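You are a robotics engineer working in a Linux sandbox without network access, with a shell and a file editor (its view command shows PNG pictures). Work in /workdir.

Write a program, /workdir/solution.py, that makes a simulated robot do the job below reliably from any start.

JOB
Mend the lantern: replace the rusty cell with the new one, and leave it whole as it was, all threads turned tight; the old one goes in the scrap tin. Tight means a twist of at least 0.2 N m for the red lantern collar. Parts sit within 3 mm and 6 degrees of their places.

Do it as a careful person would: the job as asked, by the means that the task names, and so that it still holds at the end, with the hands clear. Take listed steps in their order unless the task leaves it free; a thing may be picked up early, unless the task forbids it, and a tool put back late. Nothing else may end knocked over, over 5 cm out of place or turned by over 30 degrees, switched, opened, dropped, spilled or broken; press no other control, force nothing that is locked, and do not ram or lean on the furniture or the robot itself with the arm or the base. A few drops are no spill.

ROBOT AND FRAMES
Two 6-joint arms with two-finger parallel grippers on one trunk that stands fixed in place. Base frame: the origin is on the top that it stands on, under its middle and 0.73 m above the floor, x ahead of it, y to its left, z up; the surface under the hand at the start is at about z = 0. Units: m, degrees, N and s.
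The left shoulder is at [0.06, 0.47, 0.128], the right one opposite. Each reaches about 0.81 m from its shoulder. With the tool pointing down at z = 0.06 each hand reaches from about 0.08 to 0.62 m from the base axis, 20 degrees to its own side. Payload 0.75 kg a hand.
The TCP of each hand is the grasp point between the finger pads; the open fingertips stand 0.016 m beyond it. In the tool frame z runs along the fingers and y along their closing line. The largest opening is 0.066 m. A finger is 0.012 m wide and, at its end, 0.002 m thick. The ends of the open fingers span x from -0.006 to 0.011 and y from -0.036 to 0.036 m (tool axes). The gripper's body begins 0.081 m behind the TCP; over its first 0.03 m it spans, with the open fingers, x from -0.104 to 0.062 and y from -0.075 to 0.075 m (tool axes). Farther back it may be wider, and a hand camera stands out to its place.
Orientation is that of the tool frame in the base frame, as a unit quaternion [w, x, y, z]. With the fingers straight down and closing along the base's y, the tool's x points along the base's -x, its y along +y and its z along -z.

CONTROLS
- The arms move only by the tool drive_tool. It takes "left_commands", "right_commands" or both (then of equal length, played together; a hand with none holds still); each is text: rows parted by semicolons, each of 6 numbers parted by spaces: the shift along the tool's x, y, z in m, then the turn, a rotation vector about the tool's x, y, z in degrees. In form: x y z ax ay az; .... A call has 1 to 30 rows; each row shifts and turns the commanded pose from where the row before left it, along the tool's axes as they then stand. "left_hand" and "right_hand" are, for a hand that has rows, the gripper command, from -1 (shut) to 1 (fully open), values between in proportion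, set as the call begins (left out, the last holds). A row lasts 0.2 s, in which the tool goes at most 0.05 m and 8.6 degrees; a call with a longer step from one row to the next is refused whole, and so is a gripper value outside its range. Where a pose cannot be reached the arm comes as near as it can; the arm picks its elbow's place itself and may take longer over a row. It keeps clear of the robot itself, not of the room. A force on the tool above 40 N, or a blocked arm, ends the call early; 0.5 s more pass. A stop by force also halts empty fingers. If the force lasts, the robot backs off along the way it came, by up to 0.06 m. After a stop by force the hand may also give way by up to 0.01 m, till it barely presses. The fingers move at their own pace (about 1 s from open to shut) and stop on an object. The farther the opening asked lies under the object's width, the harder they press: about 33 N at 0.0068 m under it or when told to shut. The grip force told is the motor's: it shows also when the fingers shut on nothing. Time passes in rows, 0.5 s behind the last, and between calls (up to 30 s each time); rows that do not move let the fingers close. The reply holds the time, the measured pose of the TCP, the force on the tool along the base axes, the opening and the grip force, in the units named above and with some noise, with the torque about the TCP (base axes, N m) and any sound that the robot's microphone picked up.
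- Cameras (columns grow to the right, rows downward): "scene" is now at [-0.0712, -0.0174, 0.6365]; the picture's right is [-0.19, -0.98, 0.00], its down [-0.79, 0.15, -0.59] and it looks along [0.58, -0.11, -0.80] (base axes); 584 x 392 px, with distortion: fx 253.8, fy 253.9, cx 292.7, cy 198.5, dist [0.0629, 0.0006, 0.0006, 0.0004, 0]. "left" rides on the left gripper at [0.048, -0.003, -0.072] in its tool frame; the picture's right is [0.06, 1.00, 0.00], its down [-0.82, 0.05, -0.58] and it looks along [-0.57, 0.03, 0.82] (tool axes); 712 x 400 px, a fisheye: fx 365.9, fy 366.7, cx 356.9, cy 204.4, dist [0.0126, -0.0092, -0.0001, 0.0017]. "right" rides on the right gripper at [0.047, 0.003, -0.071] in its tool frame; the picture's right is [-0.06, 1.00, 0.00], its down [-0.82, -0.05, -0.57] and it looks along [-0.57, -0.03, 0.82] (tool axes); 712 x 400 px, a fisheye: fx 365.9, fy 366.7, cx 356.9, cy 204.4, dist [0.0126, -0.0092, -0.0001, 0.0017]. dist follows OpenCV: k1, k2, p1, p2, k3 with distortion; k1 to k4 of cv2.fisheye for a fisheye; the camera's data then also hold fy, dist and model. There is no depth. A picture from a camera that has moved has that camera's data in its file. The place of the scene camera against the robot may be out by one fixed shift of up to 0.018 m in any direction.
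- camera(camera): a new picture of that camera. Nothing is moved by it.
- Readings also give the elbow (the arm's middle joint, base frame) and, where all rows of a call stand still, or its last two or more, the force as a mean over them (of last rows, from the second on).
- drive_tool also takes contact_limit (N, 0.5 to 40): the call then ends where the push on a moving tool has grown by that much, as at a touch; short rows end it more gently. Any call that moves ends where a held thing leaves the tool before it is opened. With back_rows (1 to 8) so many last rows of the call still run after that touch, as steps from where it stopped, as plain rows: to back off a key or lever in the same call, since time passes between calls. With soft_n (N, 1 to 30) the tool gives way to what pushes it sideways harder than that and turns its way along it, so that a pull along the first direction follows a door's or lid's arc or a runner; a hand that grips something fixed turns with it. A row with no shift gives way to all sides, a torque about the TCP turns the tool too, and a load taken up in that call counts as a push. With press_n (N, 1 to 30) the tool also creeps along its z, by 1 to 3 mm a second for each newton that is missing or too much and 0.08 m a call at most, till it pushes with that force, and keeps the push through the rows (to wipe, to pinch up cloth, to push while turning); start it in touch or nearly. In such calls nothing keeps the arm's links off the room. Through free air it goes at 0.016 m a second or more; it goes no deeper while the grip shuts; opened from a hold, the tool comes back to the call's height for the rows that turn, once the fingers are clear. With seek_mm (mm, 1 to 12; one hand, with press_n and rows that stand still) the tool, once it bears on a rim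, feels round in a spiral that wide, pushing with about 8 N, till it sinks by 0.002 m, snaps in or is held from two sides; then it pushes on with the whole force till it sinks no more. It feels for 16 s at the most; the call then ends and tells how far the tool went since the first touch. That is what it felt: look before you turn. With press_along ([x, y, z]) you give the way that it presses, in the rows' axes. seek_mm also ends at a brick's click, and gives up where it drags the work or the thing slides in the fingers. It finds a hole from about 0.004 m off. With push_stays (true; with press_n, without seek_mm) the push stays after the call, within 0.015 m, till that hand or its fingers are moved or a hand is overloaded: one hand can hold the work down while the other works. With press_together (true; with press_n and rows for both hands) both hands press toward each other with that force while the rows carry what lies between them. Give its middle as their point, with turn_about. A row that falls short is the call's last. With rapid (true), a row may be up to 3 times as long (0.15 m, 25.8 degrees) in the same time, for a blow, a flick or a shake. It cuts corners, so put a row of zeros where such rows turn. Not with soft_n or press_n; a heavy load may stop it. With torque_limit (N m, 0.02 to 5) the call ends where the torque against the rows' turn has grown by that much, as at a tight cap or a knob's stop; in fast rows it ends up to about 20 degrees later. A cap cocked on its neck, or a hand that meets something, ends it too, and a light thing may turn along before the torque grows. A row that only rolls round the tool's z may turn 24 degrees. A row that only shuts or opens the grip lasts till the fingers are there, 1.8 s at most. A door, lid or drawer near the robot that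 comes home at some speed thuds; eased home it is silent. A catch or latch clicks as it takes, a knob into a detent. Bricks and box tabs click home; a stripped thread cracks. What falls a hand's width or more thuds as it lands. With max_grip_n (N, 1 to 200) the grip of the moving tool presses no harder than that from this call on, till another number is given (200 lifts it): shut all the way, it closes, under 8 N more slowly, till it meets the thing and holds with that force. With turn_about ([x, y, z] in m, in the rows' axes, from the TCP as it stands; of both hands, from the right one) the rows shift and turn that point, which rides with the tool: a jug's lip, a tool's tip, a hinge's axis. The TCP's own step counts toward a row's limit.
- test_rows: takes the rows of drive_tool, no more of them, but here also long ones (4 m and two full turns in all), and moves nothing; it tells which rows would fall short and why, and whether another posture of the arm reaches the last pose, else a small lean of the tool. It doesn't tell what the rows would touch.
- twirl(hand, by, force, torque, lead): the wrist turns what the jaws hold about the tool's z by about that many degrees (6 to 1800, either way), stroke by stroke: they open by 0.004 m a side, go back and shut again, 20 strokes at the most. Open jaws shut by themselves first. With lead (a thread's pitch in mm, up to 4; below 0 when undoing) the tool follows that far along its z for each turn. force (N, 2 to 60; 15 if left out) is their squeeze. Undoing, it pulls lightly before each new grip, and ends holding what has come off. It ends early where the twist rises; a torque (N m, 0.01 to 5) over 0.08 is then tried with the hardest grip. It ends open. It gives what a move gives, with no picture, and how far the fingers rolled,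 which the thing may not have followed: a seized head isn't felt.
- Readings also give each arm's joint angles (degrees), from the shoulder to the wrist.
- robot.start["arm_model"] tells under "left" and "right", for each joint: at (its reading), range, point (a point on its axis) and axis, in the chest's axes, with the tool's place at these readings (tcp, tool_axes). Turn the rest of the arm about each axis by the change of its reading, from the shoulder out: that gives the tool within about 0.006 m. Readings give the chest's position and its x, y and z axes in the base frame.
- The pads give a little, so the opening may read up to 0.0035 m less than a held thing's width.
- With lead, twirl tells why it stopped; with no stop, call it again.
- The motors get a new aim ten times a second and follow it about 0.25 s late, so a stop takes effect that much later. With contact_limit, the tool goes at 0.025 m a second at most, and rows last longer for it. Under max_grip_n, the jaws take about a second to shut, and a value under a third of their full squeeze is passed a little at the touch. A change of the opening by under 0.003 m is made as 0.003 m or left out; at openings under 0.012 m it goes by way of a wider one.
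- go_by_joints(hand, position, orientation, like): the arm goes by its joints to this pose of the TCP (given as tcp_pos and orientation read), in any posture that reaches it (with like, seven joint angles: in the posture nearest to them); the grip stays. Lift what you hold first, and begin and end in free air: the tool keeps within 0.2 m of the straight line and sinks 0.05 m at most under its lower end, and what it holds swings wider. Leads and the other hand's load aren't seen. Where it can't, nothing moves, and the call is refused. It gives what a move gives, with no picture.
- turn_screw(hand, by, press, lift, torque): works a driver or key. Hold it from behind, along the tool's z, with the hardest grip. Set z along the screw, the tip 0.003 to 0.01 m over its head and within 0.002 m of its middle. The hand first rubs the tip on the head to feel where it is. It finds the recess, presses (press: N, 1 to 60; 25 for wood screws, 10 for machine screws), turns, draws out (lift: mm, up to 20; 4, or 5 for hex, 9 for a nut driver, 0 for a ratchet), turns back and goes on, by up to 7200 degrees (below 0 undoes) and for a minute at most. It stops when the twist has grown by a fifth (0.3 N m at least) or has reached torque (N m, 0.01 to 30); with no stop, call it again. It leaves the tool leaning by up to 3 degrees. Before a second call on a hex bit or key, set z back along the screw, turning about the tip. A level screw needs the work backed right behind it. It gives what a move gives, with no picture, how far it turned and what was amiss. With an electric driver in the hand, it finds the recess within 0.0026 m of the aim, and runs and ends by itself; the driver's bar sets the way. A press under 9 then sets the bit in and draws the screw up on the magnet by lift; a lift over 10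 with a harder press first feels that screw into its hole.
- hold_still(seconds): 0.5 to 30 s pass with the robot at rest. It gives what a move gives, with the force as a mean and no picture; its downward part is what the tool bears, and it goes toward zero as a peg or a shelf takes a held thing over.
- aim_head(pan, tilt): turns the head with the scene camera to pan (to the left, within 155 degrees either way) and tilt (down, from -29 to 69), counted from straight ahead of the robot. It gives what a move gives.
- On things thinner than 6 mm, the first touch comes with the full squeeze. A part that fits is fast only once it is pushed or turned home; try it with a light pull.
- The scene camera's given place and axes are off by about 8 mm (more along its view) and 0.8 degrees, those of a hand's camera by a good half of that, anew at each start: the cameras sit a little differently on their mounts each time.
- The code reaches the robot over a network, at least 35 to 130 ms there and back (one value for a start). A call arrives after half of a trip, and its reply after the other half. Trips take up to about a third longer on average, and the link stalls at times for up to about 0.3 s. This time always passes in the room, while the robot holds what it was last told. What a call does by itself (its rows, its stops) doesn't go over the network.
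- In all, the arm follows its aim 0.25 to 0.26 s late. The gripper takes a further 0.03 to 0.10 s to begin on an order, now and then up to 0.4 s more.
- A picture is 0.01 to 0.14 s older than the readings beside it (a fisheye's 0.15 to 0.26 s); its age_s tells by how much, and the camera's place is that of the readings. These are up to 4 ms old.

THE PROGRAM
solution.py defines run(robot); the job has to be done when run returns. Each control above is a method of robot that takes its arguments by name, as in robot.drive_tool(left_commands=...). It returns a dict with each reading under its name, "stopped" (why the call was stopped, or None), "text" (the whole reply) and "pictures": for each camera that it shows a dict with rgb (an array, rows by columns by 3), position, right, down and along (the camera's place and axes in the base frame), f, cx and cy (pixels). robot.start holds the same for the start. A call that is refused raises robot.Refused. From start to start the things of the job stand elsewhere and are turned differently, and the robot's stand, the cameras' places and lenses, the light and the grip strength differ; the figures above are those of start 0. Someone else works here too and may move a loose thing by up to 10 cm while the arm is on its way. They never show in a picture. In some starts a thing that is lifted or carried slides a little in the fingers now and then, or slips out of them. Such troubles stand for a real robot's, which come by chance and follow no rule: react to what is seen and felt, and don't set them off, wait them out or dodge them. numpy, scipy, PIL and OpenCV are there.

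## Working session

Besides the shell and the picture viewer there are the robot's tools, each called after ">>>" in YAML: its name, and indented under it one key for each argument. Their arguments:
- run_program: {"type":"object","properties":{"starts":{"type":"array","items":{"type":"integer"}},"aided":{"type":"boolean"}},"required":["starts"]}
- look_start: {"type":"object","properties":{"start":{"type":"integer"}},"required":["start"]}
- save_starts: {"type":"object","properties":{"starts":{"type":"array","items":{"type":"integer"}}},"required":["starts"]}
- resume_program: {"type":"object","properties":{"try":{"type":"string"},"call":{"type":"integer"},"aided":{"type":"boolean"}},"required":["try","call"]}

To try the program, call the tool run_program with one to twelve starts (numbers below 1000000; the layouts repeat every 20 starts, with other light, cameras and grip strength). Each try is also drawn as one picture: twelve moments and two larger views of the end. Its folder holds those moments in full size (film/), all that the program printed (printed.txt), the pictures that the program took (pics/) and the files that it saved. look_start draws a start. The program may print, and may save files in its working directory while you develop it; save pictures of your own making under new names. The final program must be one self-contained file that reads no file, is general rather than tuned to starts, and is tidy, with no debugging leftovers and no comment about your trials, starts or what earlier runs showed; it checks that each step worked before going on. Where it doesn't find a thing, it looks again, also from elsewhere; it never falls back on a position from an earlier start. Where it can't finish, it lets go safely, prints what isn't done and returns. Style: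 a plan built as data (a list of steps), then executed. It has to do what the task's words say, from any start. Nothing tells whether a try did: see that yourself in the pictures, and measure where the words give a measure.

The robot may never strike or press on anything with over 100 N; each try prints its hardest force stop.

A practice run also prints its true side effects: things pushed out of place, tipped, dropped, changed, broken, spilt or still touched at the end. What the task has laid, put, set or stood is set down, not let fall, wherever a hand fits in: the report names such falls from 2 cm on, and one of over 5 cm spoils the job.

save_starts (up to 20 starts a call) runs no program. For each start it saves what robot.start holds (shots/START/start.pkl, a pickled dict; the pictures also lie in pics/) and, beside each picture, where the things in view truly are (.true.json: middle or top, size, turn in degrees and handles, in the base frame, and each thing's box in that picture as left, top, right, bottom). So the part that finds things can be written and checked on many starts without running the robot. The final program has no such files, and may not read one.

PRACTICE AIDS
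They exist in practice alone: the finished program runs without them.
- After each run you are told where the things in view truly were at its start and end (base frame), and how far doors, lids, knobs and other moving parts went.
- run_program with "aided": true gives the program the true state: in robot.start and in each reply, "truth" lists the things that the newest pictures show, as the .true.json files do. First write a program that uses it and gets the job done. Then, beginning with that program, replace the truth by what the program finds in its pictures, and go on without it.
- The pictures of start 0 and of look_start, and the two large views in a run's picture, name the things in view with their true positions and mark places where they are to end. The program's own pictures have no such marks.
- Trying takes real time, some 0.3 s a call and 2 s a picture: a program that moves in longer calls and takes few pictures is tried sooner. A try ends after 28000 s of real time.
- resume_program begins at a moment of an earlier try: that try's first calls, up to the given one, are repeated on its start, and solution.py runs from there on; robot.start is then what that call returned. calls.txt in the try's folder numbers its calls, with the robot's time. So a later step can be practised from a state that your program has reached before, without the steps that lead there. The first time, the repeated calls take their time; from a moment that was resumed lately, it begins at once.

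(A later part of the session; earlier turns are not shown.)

View /workdir/dev/m.png

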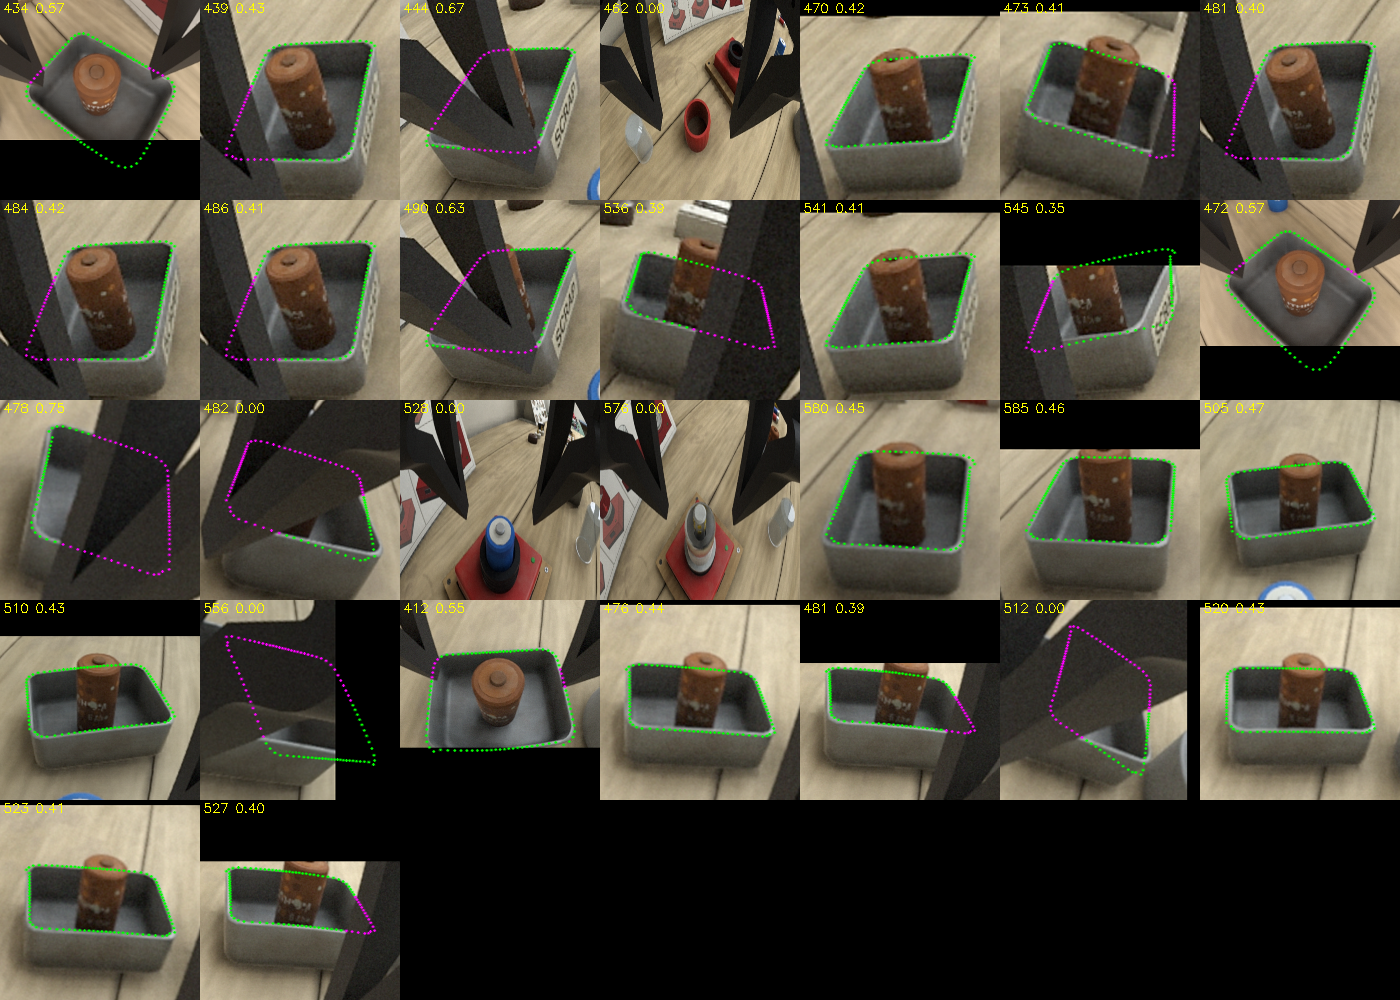

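```bash
cd /workdir && ls && cat mk.sh && wc -l src/*.py && cat src/10_base.py
```

```text
dev
mk.sh
pics
runs
shots
solution.py
src
start0
#!/bin/bash
cd /workdir
if [ "$1" = final ]; then cat src/*.py | grep -v '#DBG' > solution.py; else cat src/*.py dev/dbg.py $1 > solution.py; fi
python -c "import ast;ast.parse(open('solution.py').read())"; wc -l solution.py
   207 src/10_base.py
   239 src/20_arm.py
   183 src/30_calib.py
   466 src/40_shapes.py
   295 src/50_bench.py
   723 src/60_job.py
  2113 total
"""Mends the lantern: swaps its rusty cell for the new one and screws it together again.

The arm nearer to the lantern calibrates itself and its camera on the lantern's frame. It then takes the
stack apart onto free spots of the bench and rebuilds it, finding each part by fitting its outline to a picture
and feeling it down into its place. The other arm helps where something is out of reach. PLAN, at the end of
the file, lists the steps; a step that fails is tried again once all parts have been found anew.
"""
from copy import copy
from itertools import product

import cv2
import numpy as np
from scipy.optimize import least_squares
from scipy.spatial import KDTree
from scipy.spatial.transform import Rotation

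UP = np.array([0.0, 0.0, 1.0])
TOOL_DOWN = np.diag([-1.0, 1.0, -1.0])
PAD = np.array([0.0, 0.0, 0.008])
FINGERTIP, MAX_OPENING = 0.016, 0.066


class Trouble(Exception):
    """A step cannot be finished."""


class Mishap(Trouble):
    """An attempt failed in a way that another attempt may mend."""


# ---------------------------------------------------------------- geometry

def rotation(vector):
    return cv2.Rodrigues(np.asarray(vector, float))[0]


def rotation_vector(matrix):
    return Rotation.from_matrix(matrix).as_rotvec()


def about_z(angle):
    return rotation([0.0, 0.0, angle])


def unit(v):
    return v / (np.linalg.norm(v, axis=-1, keepdims=True) + 1e-12)


def at_height(point, z):
    return np.array([point[0], point[1], z])


def gap(a, b):
    return float(np.hypot(a[0] - b[0], a[1] - b[1]))


def bearing(a, b):
    return float(np.arctan2(b[1] - a[1], b[0] - a[0]))


def wrapped(angle, period=2 * np.pi):
    return (angle + period / 2) % period - period / 2


class Pose:
    """A rigid frame: axes R (as columns) and origin p."""

    def __init__(self, R, p):
        self.R, self.p = np.asarray(R, float), np.asarray(p, float)

    def __matmul__(self, other):
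        return Pose(self.R @ other.R, self.R @ other.p + self.p)

    def inverse(self):
        return Pose(self.R.T, -self.R.T @ self.p)

    def apply(self, points):
        return np.asarray(points) @ self.R.T + self.p

    def local(self, points):
        return (np.asarray(points) - self.p) @ self.R

    def shifted(self, shift):
        return Pose(self.R, self.p + shift)

    def nudged(self, x):
        """Shifted by x[:3] and turned about its origin by x[3:], both in the parent's axes."""
        return Pose(rotation(x[3:6]) @ self.R, self.p + x[:3])

    def error_to(self, other):
        return np.r_[other.p - self.p, rotation_vector(other.R @ self.R.T)]


def hand_pose(point, yaw, lean=0.0, roll=0.0):
    """Fingers down, the camera looking towards yaw, the fingertips leaning that way by lean."""
    return Pose(about_z(yaw) @ rotation([0, -lean, 0]) @ rotation([roll, 0, 0]) @ TOOL_DOWN, point)


def yaw_of(pose):
    return float(np.arctan2(-pose.R[0, 1], pose.R[1, 1]))


# ---------------------------------------------------------------- pictures

class View:
    """A picture with its lens and its camera's pose."""

    def __init__(self, data):
        self.rgb = np.asarray(data["rgb"], np.float32)
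        self.f = np.array([data["f"], data.get("fy", data["f"])])
        self.centre = np.array([data["cx"], data["cy"]])
        self.k = np.r_[data.get("dist", []), np.zeros(5)]
        self.fisheye = data.get("model") == "fisheye"
        u, _, v = np.linalg.svd(np.array([data["right"], data["down"], data["along"]], float).T)
        self.pose = Pose(u @ v, data["position"])
        self.joints = self.opening = self.tool = self.held = None
        self.tensors, self.colours = {}, {}

    def pixels(self, points, pose=None):
        x, y, z = np.moveaxis((pose or self.pose).local(points), -1, 0)
        k = self.k
        if self.fisheye:
            r = np.hypot(x, y) + 1e-12
            t = np.arctan2(r, z)
            s = np.minimum(t * t, 2.5)
            scale = t * (1 + s * (k[0] + s * (k[1] + s * (k[2] + s * k[3])))) / r
        else:
            z = np.maximum(z, 1e-3)
            s = (x * x + y * y) / (z * z)
            scale = (1 + s * (k[0] + s * k[1])) / z
        return np.stack([x * scale, y * scale], -1) * self.f + self.centre

    def rays(self, pixels):
        q = (np.asarray(pixels, float) - self.centre) / self.f
        d = np.linalg.norm(q, axis=-1, keepdims=True) + 1e-12
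        t, k = d, self.k
        for _ in range(8):
            s = t * t
            t = d / (1 + s * (k[0] + s * (k[1] + self.fisheye * s * (k[2] + s * k[3]))))
        t = t if self.fisheye else np.arctan(t)
        return np.concatenate([q / d * np.sin(t), np.cos(t)], -1) @ self.pose.R.T

    def on_plane(self, pixels, z):
        rays = self.rays(pixels)
        return self.pose.p + rays * (z - self.pose.p[2]) / np.minimum(rays[..., 2:], -1e-3)

    def above(self, height):
        """The same picture in a frame whose origin lies this much higher."""
        view = copy(self)
        view.pose, view.tool = self.pose.shifted(-height * UP), self.tool.shifted(-height * UP)
        return view

    def inside(self, pixels, margin=4):
        size = np.array(self.rgb.shape[1::-1])
        return np.all((pixels >= margin) & (pixels <= size - 1 - margin), axis=-1)


def sample(image, pixels):
    """The image's values at these (fractional) pixels."""
    flat = np.asarray(pixels, np.float32).reshape(-1, 2)
    count = len(flat)
    flat = np.concatenate([flat, np.zeros((1024 - count % 1024, 2), np.float32)]).reshape(-1, 1024, 2)
    values = cv2.remap(image, flat, None, cv2.INTER_LINEAR, borderMode=cv2.BORDER_REPLICATE)
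    return values.reshape(-1, *image.shape[2:])[:count].reshape(*np.shape(pixels)[:-1], *image.shape[2:])


def redness(rgb):
    return (rgb[..., 0] - rgb[..., 1]) / (rgb.sum(-1) + 30)


def blueness(rgb):
    return (rgb[..., 2] - rgb[..., 0]) / (rgb.sum(-1) + 30)


def ramp(value, low, high):
    return np.clip((value - low) / (high - low), 0, 1)


def image_normals(view, pose, points, tangents):
    """Pixels of a contour, and its normals there (to the left of the tangents' way)."""
    pixels = view.pixels(points, pose)
    along = unit(view.pixels(points + 1e-4 * unit(tangents), pose) - pixels)
    return pixels, np.stack([along[:, 1], -along[:, 0]], -1)


def find_edges(view, pixels, normals, reach, rate):
    """Seeks along each normal the step that rate(inner colour, outer colour) likes best."""
    steps = np.arange(-reach - 2, reach + 2.01, 0.5)
    profile = sample(view.rgb, pixels[:, None] + normals[:, None] * steps[:, None])
    slope = np.linalg.norm(profile[:, 6:-2] - profile[:, 2:-6], axis=-1)
    steps = steps[4:-4]
    merit = rate(profile[:, :-8], profile[:, 8:]) * np.sqrt(slope) * np.exp(-0.5 * (steps / (reach + 1)) ** 2)
    found = pixels + normals * steps[merit.argmax(1), None]
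    fine = np.arange(-2.5, 2.51, 0.5)
    for _ in range(2):
        profile = sample(view.rgb, found[:, None] + normals[:, None] * fine[:, None])
        profile = profile - profile[:, :1]
        rise = profile[:, -1:]
        share = np.clip((profile * rise).sum(-1) / ((rise * rise).sum(-1) + 1), 0, 1)
        found = found + normals * (2.5 - 0.25 * (share[:, 1:] + share[:, :-1]).sum(1))[:, None]
    return found, (merit.max(1) > 1.0) & view.inside(found)


def solve(residuals, start, scale):
    """Robust least squares; residuals are in standard deviations."""
    return least_squares(residuals, start, loss="soft_l1", x_scale=scale, max_nfev=25).x
```

```bash
cd /workdir && cat src/20_arm.py src/30_calib.py
```

```text
# ---------------------------------------------------------------- arms

JOINTS = [0, 1, 3, 4, 5, 6]
OFFSET_SPREAD = np.radians([1.0, 0.8, 0.8, 2.0, 2.0, 2.0])
FRICTION_BAND = np.radians([0.08, 0.6, 0.35, 0.08, 0.15, 0.1])
STRAIGHT_ELBOW, EASY_ELBOW = np.radians([15, 24])
MOST_BACKWARD, LEAST_WRIST = np.radians([-27, 12])
FIRM_PUSH = 9.0


class Arm:
    """One arm: its kinematics, its calibration, and motion that allows for joint friction."""

    def __init__(self, robot, side):
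        self.robot, self.side = robot, side
        start = robot.start
        model, chest = start["arm_model"][side], np.array(start["chest position"])
        self.home_joints = np.radians(model["at"])[JOINTS]
        self.limits = np.radians(model["range"])[JOINTS]
        self.limits[1, 0], self.limits[4, 0] = MOST_BACKWARD, LEAST_WRIST
        self.pivots = np.array(model["point"])[JOINTS] + chest
        self.axes = unit(np.array(model["axis"])[JOINTS])
        u, _, v = np.linalg.svd(np.array(model["tool_axes"]).T)
        self.home = Pose(u @ v, np.array(model["tcp"]) + chest)
        self.shoulder = self.pivots[1]
        self.origin = np.zeros(3)
        self.offsets = np.zeros(6)
        self.band = FRICTION_BAND.copy()
        self.slack = np.zeros(6)
        self.read(start)
        self.given_mount = self.pose.inverse() @ View(start["pictures"][side]).pose
        self.mount = self.given_mount
        self.command = self.joints.copy()
        self.held = self.grip = None
        self.calibrated = self.parked = False

    def chain(self, joints):
        """The tool's pose and the Jacobian at these joint angles."""
        R, t, pivots, axes = np.eye(3), np.zeros(3), [], []
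        for pivot, axis, angle in zip(self.pivots, self.axes, joints - self.home_joints):
            pivots.append(R @ pivot + t)
            axes.append(R @ axis)
            turn = rotation(axis * angle)
            t, R = t + R @ (pivot - turn @ pivot), R @ turn
        pose = Pose(R, t) @ self.home
        return pose.shifted(self.origin), np.vstack([np.cross(axes, pose.p - np.array(pivots)).T, np.array(axes).T])

    def forward(self, joints):
        return self.chain(joints)[0]

    def inverse(self, pose, seed):
        """Joint readings at which the tool truly has this pose, or None."""
        joints = seed + self.offsets
        for _ in range(40):
            now, jacobian = self.chain(joints)
            error = now.error_to(pose)
            if np.abs(error).max() < 1e-5:
                joints = joints - self.offsets
                within = (joints > self.limits[:, 0] + 0.04) & (joints < self.limits[:, 1] - 0.04)
                return joints if within.all() else None
            step = np.linalg.solve(jacobian.T @ jacobian + 1e-6 * np.eye(6), jacobian.T @ error)
            joints = joints + step * min(1.0, 0.3 / np.abs(step).max())
            joints[2], joints[4] = max(joints[2], STRAIGHT_ELBOW), max(joints[4], 0.5 * LEAST_WRIST)
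        return None

    def reaches(self, pose):
        """Whether the pose lies well within reach, in the usual elbow-up posture."""
        heading = bearing(self.shoulder, pose.p)
        seed = self.home_joints.copy()
        seed[1:5] = np.radians([10, 80, 0, 90])
        for joint, wanted in ((0, heading), (5, yaw_of(pose))):
            now, jacobian = self.chain(seed)
            has = bearing(self.shoulder, now.p) if joint == 0 else yaw_of(now)
            seed[joint] += wrapped(wanted - has) * np.sign(jacobian[5, joint])
        seed[5] = wrapped(seed[5])
        joints = self.inverse(pose, seed)
        return joints is not None and joints[2] > EASY_ELBOW

    @property
    def pose(self):
        """The tool's true pose."""
        return self.forward(self.joints + self.offsets)

    def read(self, reply):
        """Takes a reply's readings; the TCP's position sharpens the rounded joint angles."""
        side = self.side
        joints = np.radians(reply[side + "_joint angles"])[JOINTS]
        pose, jacobian = self.chain(joints)
        lever = jacobian[:3]
        miss = self.origin + reply[side + "_tcp_pos"] - pose.p
        self.joints = joints + lever.T @ np.linalg.solve(lever @ lever.T + 0.06 * np.eye(3), miss)
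        self.opening = reply[side + "_gripper_width"]
        self.squeeze = reply[side + "_gripper_force"]  #DBG
        self.force = np.array(reply[side + "_force"])
        self.moment = np.array(reply[side + "_moment"])
        self.reply = reply

    def call(self, control, **arguments):
        self.read(getattr(self.robot, control)(**arguments))
        return self.reply

    def send(self, commands, opening=None, **options):
        """Drives the commanded pose through these joint angles, one row each."""
        if opening is not None:
            options[self.side + "_hand"] = float(np.clip(2 * opening / MAX_OPENING - 1, -1, 1))
        poses = [self.forward(joints) for joints in [self.command, *commands]]
        steps = [a.inverse() @ b for a, b in zip(poses, poses[1:])]
        rows = [" ".join(f"{v:.5f}" for v in np.r_[s.p, np.degrees(rotation_vector(s.R))]) for s in steps]
        reply = self.call("drive_tool", **{self.side + "_commands": ";".join(rows)}, **options)
        self.command = commands[-1]
        if reply["stopped"]:
            self.command, self.slack = self.joints.copy(), np.zeros(6)
            raise Mishap(f"the {self.side} arm was {reply['stopped'].split(';')[0]}")
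        return reply

    def path(self, goal, stride, swing=0.11):
        """Joint readings along the straight way to the goal; the wrist never rolls through its back."""
        start = self.pose
        headings = [bearing(self.shoulder, pose.p) for pose in (start, goal)]
        twist = headings[1] + wrapped(yaw_of(goal) - headings[1]) - headings[0] - wrapped(yaw_of(start) - headings[0])
        tilt = rotation_vector(about_z(-twist) @ goal.R @ start.R.T)
        count = int(max(1, np.ceil(np.linalg.norm(goal.p - start.p) / stride),
                        np.ceil(np.linalg.norm(tilt + twist * UP) / swing)))
        way = [self.joints]
        for share in np.arange(1, count + 1) / count:
            turn = about_z(share * twist) @ rotation(share * tilt)
            joints = self.inverse(Pose(turn @ start.R, start.p + share * (goal.p - start.p)), way[-1])
            if joints is not None:
                way += self.rows_between(way[-1], joints)
        if joints is None:
            raise Mishap(f"the {self.side} arm cannot reach {goal.p.round(3)}")
        return way[1:]

    def rows_between(self, start, end):
        """Joint angles from start to end, in steps that are short enough for a row."""
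        speeds = [self.chain(joints)[1] @ (end - start) for joints in (start, (start + end) / 2, end)]
        rows = np.linalg.norm(np.reshape(speeds, (3, 2, 3)), axis=2) / [0.036, 0.12]
        return list(np.linspace(start, end, 2 + int(max(rows.max(), np.abs(end - start).max() / 0.2)))[1:])

    def follow(self, way):
        """Runs along a path in free air, leading each joint by its friction band."""
        for first in range(0, len(way), 28):
            before, command, slack = self.joints, self.command, self.slack
            rest = command - before - slack
            commands, last, lead = [], before, slack
            for joints in way[first:first + 28]:
                step = joints - last
                lead = np.where(np.abs(step) > 5e-4, 0.85 * self.band * np.sign(step), 0.8 * lead)
                if not commands and len(way) > 1:
                    commands.append(last + rest + lead)
                commands.append(joints + rest + lead)
                last = joints
            self.send(commands)
            moved = self.joints - before
            slack = np.clip(self.command - self.joints - rest, -self.band, self.band)
            sliding = (moved * lead > 0) & (np.abs(moved) > 2e-3) & (np.abs(step) > 5e-4)
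            self.slack = np.where(sliding, 0.85 * self.band * np.sign(moved), slack)

    def move(self, goal, stride=0.03, within=None):
        """Goes straight to a true pose; with within (m), corrects until it is that near."""
        for _ in range(8):
            self.follow(self.path(goal, stride))
            error = self.pose.error_to(goal)
            if within is None or np.linalg.norm(error * [1, 1, 0.5, 0.06, 0.06, 0.02]) < within:
                break

    def draw_up(self, rise):
        """Rises straight, in short steps of which each corrects the one before."""
        start = self.pose
        trace = []  #DBG
        for height in np.linspace(0, rise, 2 + int(rise / 0.0035))[1:]:
            self.move(start.shifted(height * UP))
            trace.append('%.1f(%.1f,%.1f)' % tuple(mm(self.pose.p - start.p)[[2, 0, 1]]))  #DBG
        log('draw', *trace)  #DBG

    def nudge(self, change):
        """Shifts and turns the command a little, lets the arm settle and returns the upward force."""
        joints = self.inverse(self.forward(self.command + self.offsets).nudged(change), self.command)
        if joints is None:
            raise Mishap(f"the {self.side} arm is at the end of its reach")
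        return self.send([joints] * 4).get(self.side + "_mean force", self.force)[2]

    def lower(self, goal, touch=4.0, guided=(-1.0, -1.0)):
        """Feels its way down to the goal and tells whether it met something.

        guided: the heights between which other things may guide the load, and a firmer push is allowed."""
        forces, lags, push = [], [], 0.0
        trace = []  #DBG
        for _ in range(80):
            error, height = self.pose.error_to(goal), self.pose.p[2]
            touched = push > (FIRM_PUSH if guided[0] < height < guided[1] else touch)
            if touched or error[2] > -0.0013:
                break
            if push > 2.5:
                goal, error[:2] = Pose(goal.R, at_height(self.pose.p, goal.p[2])), 0
            steer = 0.5 if height > guided[1] and error[2] < -0.006 else 0.15
            sink = max(-0.002 if push > 2.5 else -0.003, 0.45 * error[2])
            lags.append(self.command - self.joints)
            forces.append(self.nudge(np.r_[steer * error[:2], sink, 0.4 * steer * error[3:5], 0]))
            push = forces[-1] - np.median(forces[-12:-1]) if len(forces) > 2 else 0.0
            trace.append('%.1f(%.1f,%.1f)F%.1f' % (self.pose.p[2] * 1000, *mm(self.pose.error_to(goal)[:2]), forces[-1]))  #DBG
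        log('lower', touched, ' '.join(trace if len(trace) < 12 else trace[:-8:3] + trace[-8:]), 'maxF %.1f' % max(forces[:-2] or [0]))  #DBG
        if touched:
            self.send([self.joints + np.median(lags[-7:], axis=0)] * 3)
        return touched

    def roll(self, angle, rise=0.0, pace=0.35):
        """Rolls the command about the tool's axis."""
        start, commands = self.forward(self.command + self.offsets), [self.command]
        count = int(np.ceil(abs(angle) / pace))
        for share in np.arange(1, count + 1) / count:
            pose = Pose(start.R @ about_z(share * angle), start.p + share * rise * UP)
            commands.append(self.inverse(pose, commands[-1]))
            if commands[-1] is None:
                raise Mishap(f"the {self.side} wrist cannot roll that far")
        self.send(commands[1:])

    def set_opening(self, opening, **options):
        self.send([self.command] * 3, opening=opening, **options)

    def release(self, opening=MAX_OPENING):
        self.set_opening(opening)
        self.held = self.grip = None

    def holds(self):
        """Whether the part that was gripped is still between the fingers."""
        return self.held is not None and abs(self.opening - self.held.width) < 0.012

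    def look(self):
        """A picture from the hand's camera, taken at rest, with its true pose."""
        self.call("hold_still", seconds=0.5)
        view = View(self.robot.camera(camera=self.side)["pictures"][self.side])
        view.joints, view.opening, view.tool = self.joints, self.opening, self.pose
        view.pose = view.tool @ self.mount
        if self.held:
            view.held = view.tool @ self.grip, self.held.model
        seen(self, view)  #DBG
        return view

# ---------------------------------------------------------------- calibration

# Outer, end and inner edge of the +y finger (tool frame, y counted from its pad).
FINGER_EDGES = 1e-3 * np.array([[[8.4, 2.0, 16.0], [13.9, 14.3, -12.0]],
                                [[5.9, -0.4, 16.3], [-5.9, 0.5, 15.5]],
                                [[-1.7, 0.0, 16.0], [-23.9, 6.2, -45.0]]])
FOOT_HALF, FOOT_TOP, FRAME_HALF, FRAME_TOP = 0.046, 0.036, 0.062, 0.012
SCREW_HALF, SCREW_RADIUS = 0.056, 0.0035
CORNERS = np.array([[1, 1], [-1, 1], [-1, -1], [1, -1]], float)
SCREWS = np.c_[CORNERS * SCREW_HALF, np.full(4, FRAME_TOP + 0.001)]
LANTERN_TOP = 0.124


def finger_contour(opening):
    """Points and tangents of both fingers' outlines; the normals will point off the fingers."""
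    points, tangents = [], []
    for (a, b), count, way in zip(FINGER_EDGES, (12, 4, 14), (1, -1, -1)):
        ends = (0.2, 0.8) if count == 4 else (0.1, 1.0)
        points.append(a + np.linspace(*ends, count)[:, None] * (b - a) + [0, opening / 2, 0])
        tangents.append(np.tile(way * (b - a), (count, 1)))
    points, tangents = np.vstack(points), np.vstack(tangents)
    return np.vstack([points, points * [1, -1, 1]]), np.vstack([tangents, tangents * [-1, 1, -1]])


def finger_step(inner, outer):
    return ramp(inner.max(-1), 95, 70) * ramp(outer.max(-1) - inner.max(-1), 20, 50)


def see_fingers(view, mount, reach):
    """A function that tells how far a camera mount misses the fingers in this picture."""
    points, tangents = finger_contour(view.opening)
    pixels, normals = image_normals(view, mount, points, tangents)
    found, good = find_edges(view, pixels, normals, reach, finger_step)
    return lambda pose: ((view.pixels(points[good], pose) - found[good]) * normals[good]).sum(1)


def mount_prior(given, mount):
    error = given.error_to(mount)
    return np.r_[error[:3] @ given.R / [0.004, 0.004, 0.008], error[3:] / 0.005]


def fit_mount(view, given):
    """Where the camera sits on the gripper, from the fingers' outlines."""
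    points, tangents = finger_contour(view.opening)
    normals = image_normals(view, given, points, tangents)[1]
    bright = cv2.GaussianBlur(ramp(view.rgb.max(2), 55, 95), (0, 0), 3)
    side = np.arange(-0.015, 0.0151, 0.0015)
    shifts = np.stack(np.meshgrid(side, side, np.arange(-0.026, 0.027, 0.002)), -1).reshape(-1, 3) @ given.R.T
    pixels = view.pixels(points - shifts[:, None], given)
    contrast = (sample(bright, pixels + 5 * normals) - sample(bright, pixels - 5 * normals)).sum(1)
    mount = given.shifted(shifts[contrast.argmax()])
    for reach in (10, 5, 3):
        misses = see_fingers(view, mount, reach)
        mount = mount.nudged(solve(lambda x: np.r_[misses(mount.nudged(x)) / 0.5,
                                                   mount_prior(given, mount.nudged(x))], np.zeros(6), 1e-3))
    return mount if (np.abs(misses(mount)) < 1.5).sum() > 36 else None


def behind_cylinder(eye, points, radius, bottom, top):
    """Which points an upright cylinder round the origin hides from the eye."""
    line = points[:, None] + (eye - points)[:, None] * np.linspace(0.01, 0.9, 50)[:, None]
    return ((np.hypot(line[..., 0], line[..., 1]) < radius) & (line[..., 2] > bottom) & (line[..., 2] < top)).any(1)


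def red_step(inner, outer):
    return ramp(redness(inner), 0.2, 0.3) * ramp(redness(inner) - redness(outer), 0.05, 0.2) \
        * ramp(outer.sum(-1) - inner.sum(-1), -30, 10)


def see_foot(view, camera, reach):
    """Misses of the red foot's outline, as a function of the camera's pose in the lantern's frame."""
    points, tangents = [], []
    for a, b in zip(CORNERS * FOOT_HALF, np.roll(CORNERS, -1, 0) * FOOT_HALF):
        facing = camera.p[:2] @ unit(a + b) > FOOT_HALF + 0.03 * camera.p[2]
        line = a + np.linspace(0.08, 0.92, 14)[:, None] * (b - a)
        points.append(np.c_[line * 1.025, np.full(14, FRAME_TOP - 0.001)] if facing
                      else np.c_[line, np.full(14, FOOT_TOP - 0.002)])
        tangents.append(np.tile(np.r_[a - b, 0], (14, 1)))
    points, tangents = np.vstack(points), np.vstack(tangents)
    pixels, normals = image_normals(view, camera, points, tangents)
    found, good = find_edges(view, pixels, normals, reach, red_step)
    good &= ~behind_cylinder(camera.p, points, 0.031, FOOT_TOP, LANTERN_TOP)
    return lambda pose: ((view.pixels(points[good], pose) - found[good]) * normals[good]).sum(1)


def find_screw(view, camera, screw):
    """The pixel of a screw head's middle: a colourless disc in the wooden frame."""
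    side = np.linspace(-3.6, 3.6, 49) * SCREW_RADIUS
    grid = np.stack([*np.meshgrid(side, side), np.zeros((49, 49))], -1)
    radius = np.linalg.norm(grid, axis=-1) / SCREW_RADIUS
    middle = screw.copy()
    for attempt in range(4):
        pixels = view.pixels(middle + grid, camera)
        rgb = sample(view.rgb, pixels)
        tint = rgb[..., 0] - rgb[..., 2]
        wood = np.median(tint[(radius > 1.4) & (radius < 1.9)])
        if attempt == 0:
            discs = cv2.GaussianBlur(tint, (0, 0), 4) - cv2.GaussianBlur(tint, (0, 0), 8)
            middle += grid.reshape(-1, 3)[np.where(radius < 1.5, discs, np.inf).argmin()]
            continue
        depth = wood - np.percentile(tint[radius < 1.5], 15)
        if depth < 18 or not view.inside(pixels[radius < 1.6], 0).all():
            return None
        loss = (wood - tint) / depth
        weight = ramp(loss, 0.3, 0.7) * (radius < 1.6)
        middle += (weight[..., None] * grid).sum((0, 1)) / weight.sum()
    if (loss[(radius > 1.35) & (radius < 1.75)] > 0.6).mean() > 0.08 or (loss[radius < 0.7] > 0.5).mean() < 0.8:
        return None
    return view.pixels(middle, camera)


def see_screws(view, camera):
    """Misses of the frame's screws, as a function of the camera's pose in the lantern's frame."""
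    hidden = behind_cylinder(camera.p, SCREWS, 0.032, FOOT_TOP, LANTERN_TOP)
    seen = [(screw, find_screw(view, camera, screw)) for screw in SCREWS[~hidden]]
    points = np.array([screw for screw, pixel in seen if pixel is not None]).reshape(-1, 3)
    found = np.array([pixel for _, pixel in seen if pixel is not None]).reshape(-1, 2)
    return lambda pose: (view.pixels(points, pose) - found).ravel()


def match_foot(view, near):
    """The foot's rough pose: the red square that best fits the picture near this point."""
    side = np.arange(-0.14, 0.1401, 0.002)
    grid = np.stack([*np.meshgrid(near[0] + side, near[1] + side), np.full((len(side),) * 2, 0.03)], -1)
    pixels = view.pixels(grid)
    rgb = sample(view.rgb, pixels)
    red = (ramp(redness(rgb), 0.2, 0.3) * view.inside(pixels)).astype(np.float32)
    fits, patch = [], np.stack(np.meshgrid(*[np.arange(-35, 36) * 0.002] * 2), -1)
    for yaw in np.radians(np.arange(-45, 45, 5)):
        size = np.abs(patch @ about_z(yaw)[:2, :2]).max(-1)
        square = (size < FOOT_HALF) * 1.0 - (size > FOOT_HALF + 0.004) * (size < FOOT_HALF + 0.016)
        fit = cv2.matchTemplate(red, square.astype(np.float32), cv2.TM_CCORR) / (square > 0).sum()
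        row, column = np.unravel_index(fit.argmax(), fit.shape)
        fits.append((Pose(about_z(yaw), at_height(grid[row + 35, column + 35], 0.0)), fit.max()))
    pose, score = best(fits)
    return pose if score > 0.45 else None


def fit_camera(view, lantern):
    """The camera's pose in the lantern's frame from this picture alone, or None."""
    rough = match_foot(view, lantern.p)
    if rough is None:
        return None
    start = camera = Pose(lantern.R, rough.p).inverse() @ view.pose
    for reach in (14, 9, 5, 3):
        foot, screws = see_foot(view, camera, reach), see_screws(view, camera)

        def misses(x):
            pose = camera.nudged(x)
            return np.r_[foot(pose) / 3, screws(pose) / (0.5 if reach < 9 else 3),
                         start.error_to(pose) / np.repeat([0.015, 0.04], 3)]
        camera = camera.nudged(solve(misses, np.zeros(6), 1e-3))
    return camera if (np.abs(foot(camera)) < 2.5).sum() > 10 else None


def calibrate(arm, views, cameras, lantern, lantern_known):
    """Fits joint offsets, camera mount and lantern pose to the screws, foot and fingers in the views.

    Returns the lantern's pose, the number of screws that agree, and their mean miss in pixels."""
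    for _ in range(2):
        screws = [see_screws(view, camera) for view, camera in zip(views, cameras)]
        feet = [see_foot(view, camera, 3) for view, camera in zip(views, cameras)]
        fingers = [see_fingers(view, arm.mount, 3) for view in views]

        def unpack(x):
            offsets, mount = arm.offsets + x[:6], arm.mount.nudged(x[6:12])
            frame = lantern.nudged([x[12], x[13], 0, 0, 0, x[14]])
            return offsets, mount, frame, [frame.inverse() @ arm.forward(v.joints + offsets) @ mount for v in views]

        def misses(x):
            offsets, mount, frame, poses = unpack(x)
            return np.concatenate([offsets / OFFSET_SPREAD, mount_prior(arm.given_mount, mount),
                                   x[12:] / (0.003 if lantern_known else 0.1)]
                                  + [m(pose) / 0.3 for m, pose in zip(screws, poses)]
                                  + [m(pose) / 3.0 for m, pose in zip(feet, poses)]
                                  + [m(mount) / len(views) ** 0.5 for m in fingers])
        arm.offsets, arm.mount, lantern, cameras = unpack(solve(misses, np.zeros(15), 1e-3))
    for view, camera in zip(views, cameras):
        view.pose = lantern @ camera
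    miss = np.linalg.norm(np.concatenate([m(c) for m, c in zip(screws, cameras)]).reshape(-1, 2), axis=1)
    return lantern, int((miss < 1.5).sum()), float(np.minimum(miss, 3).sum() / max(len(miss), 1))
```

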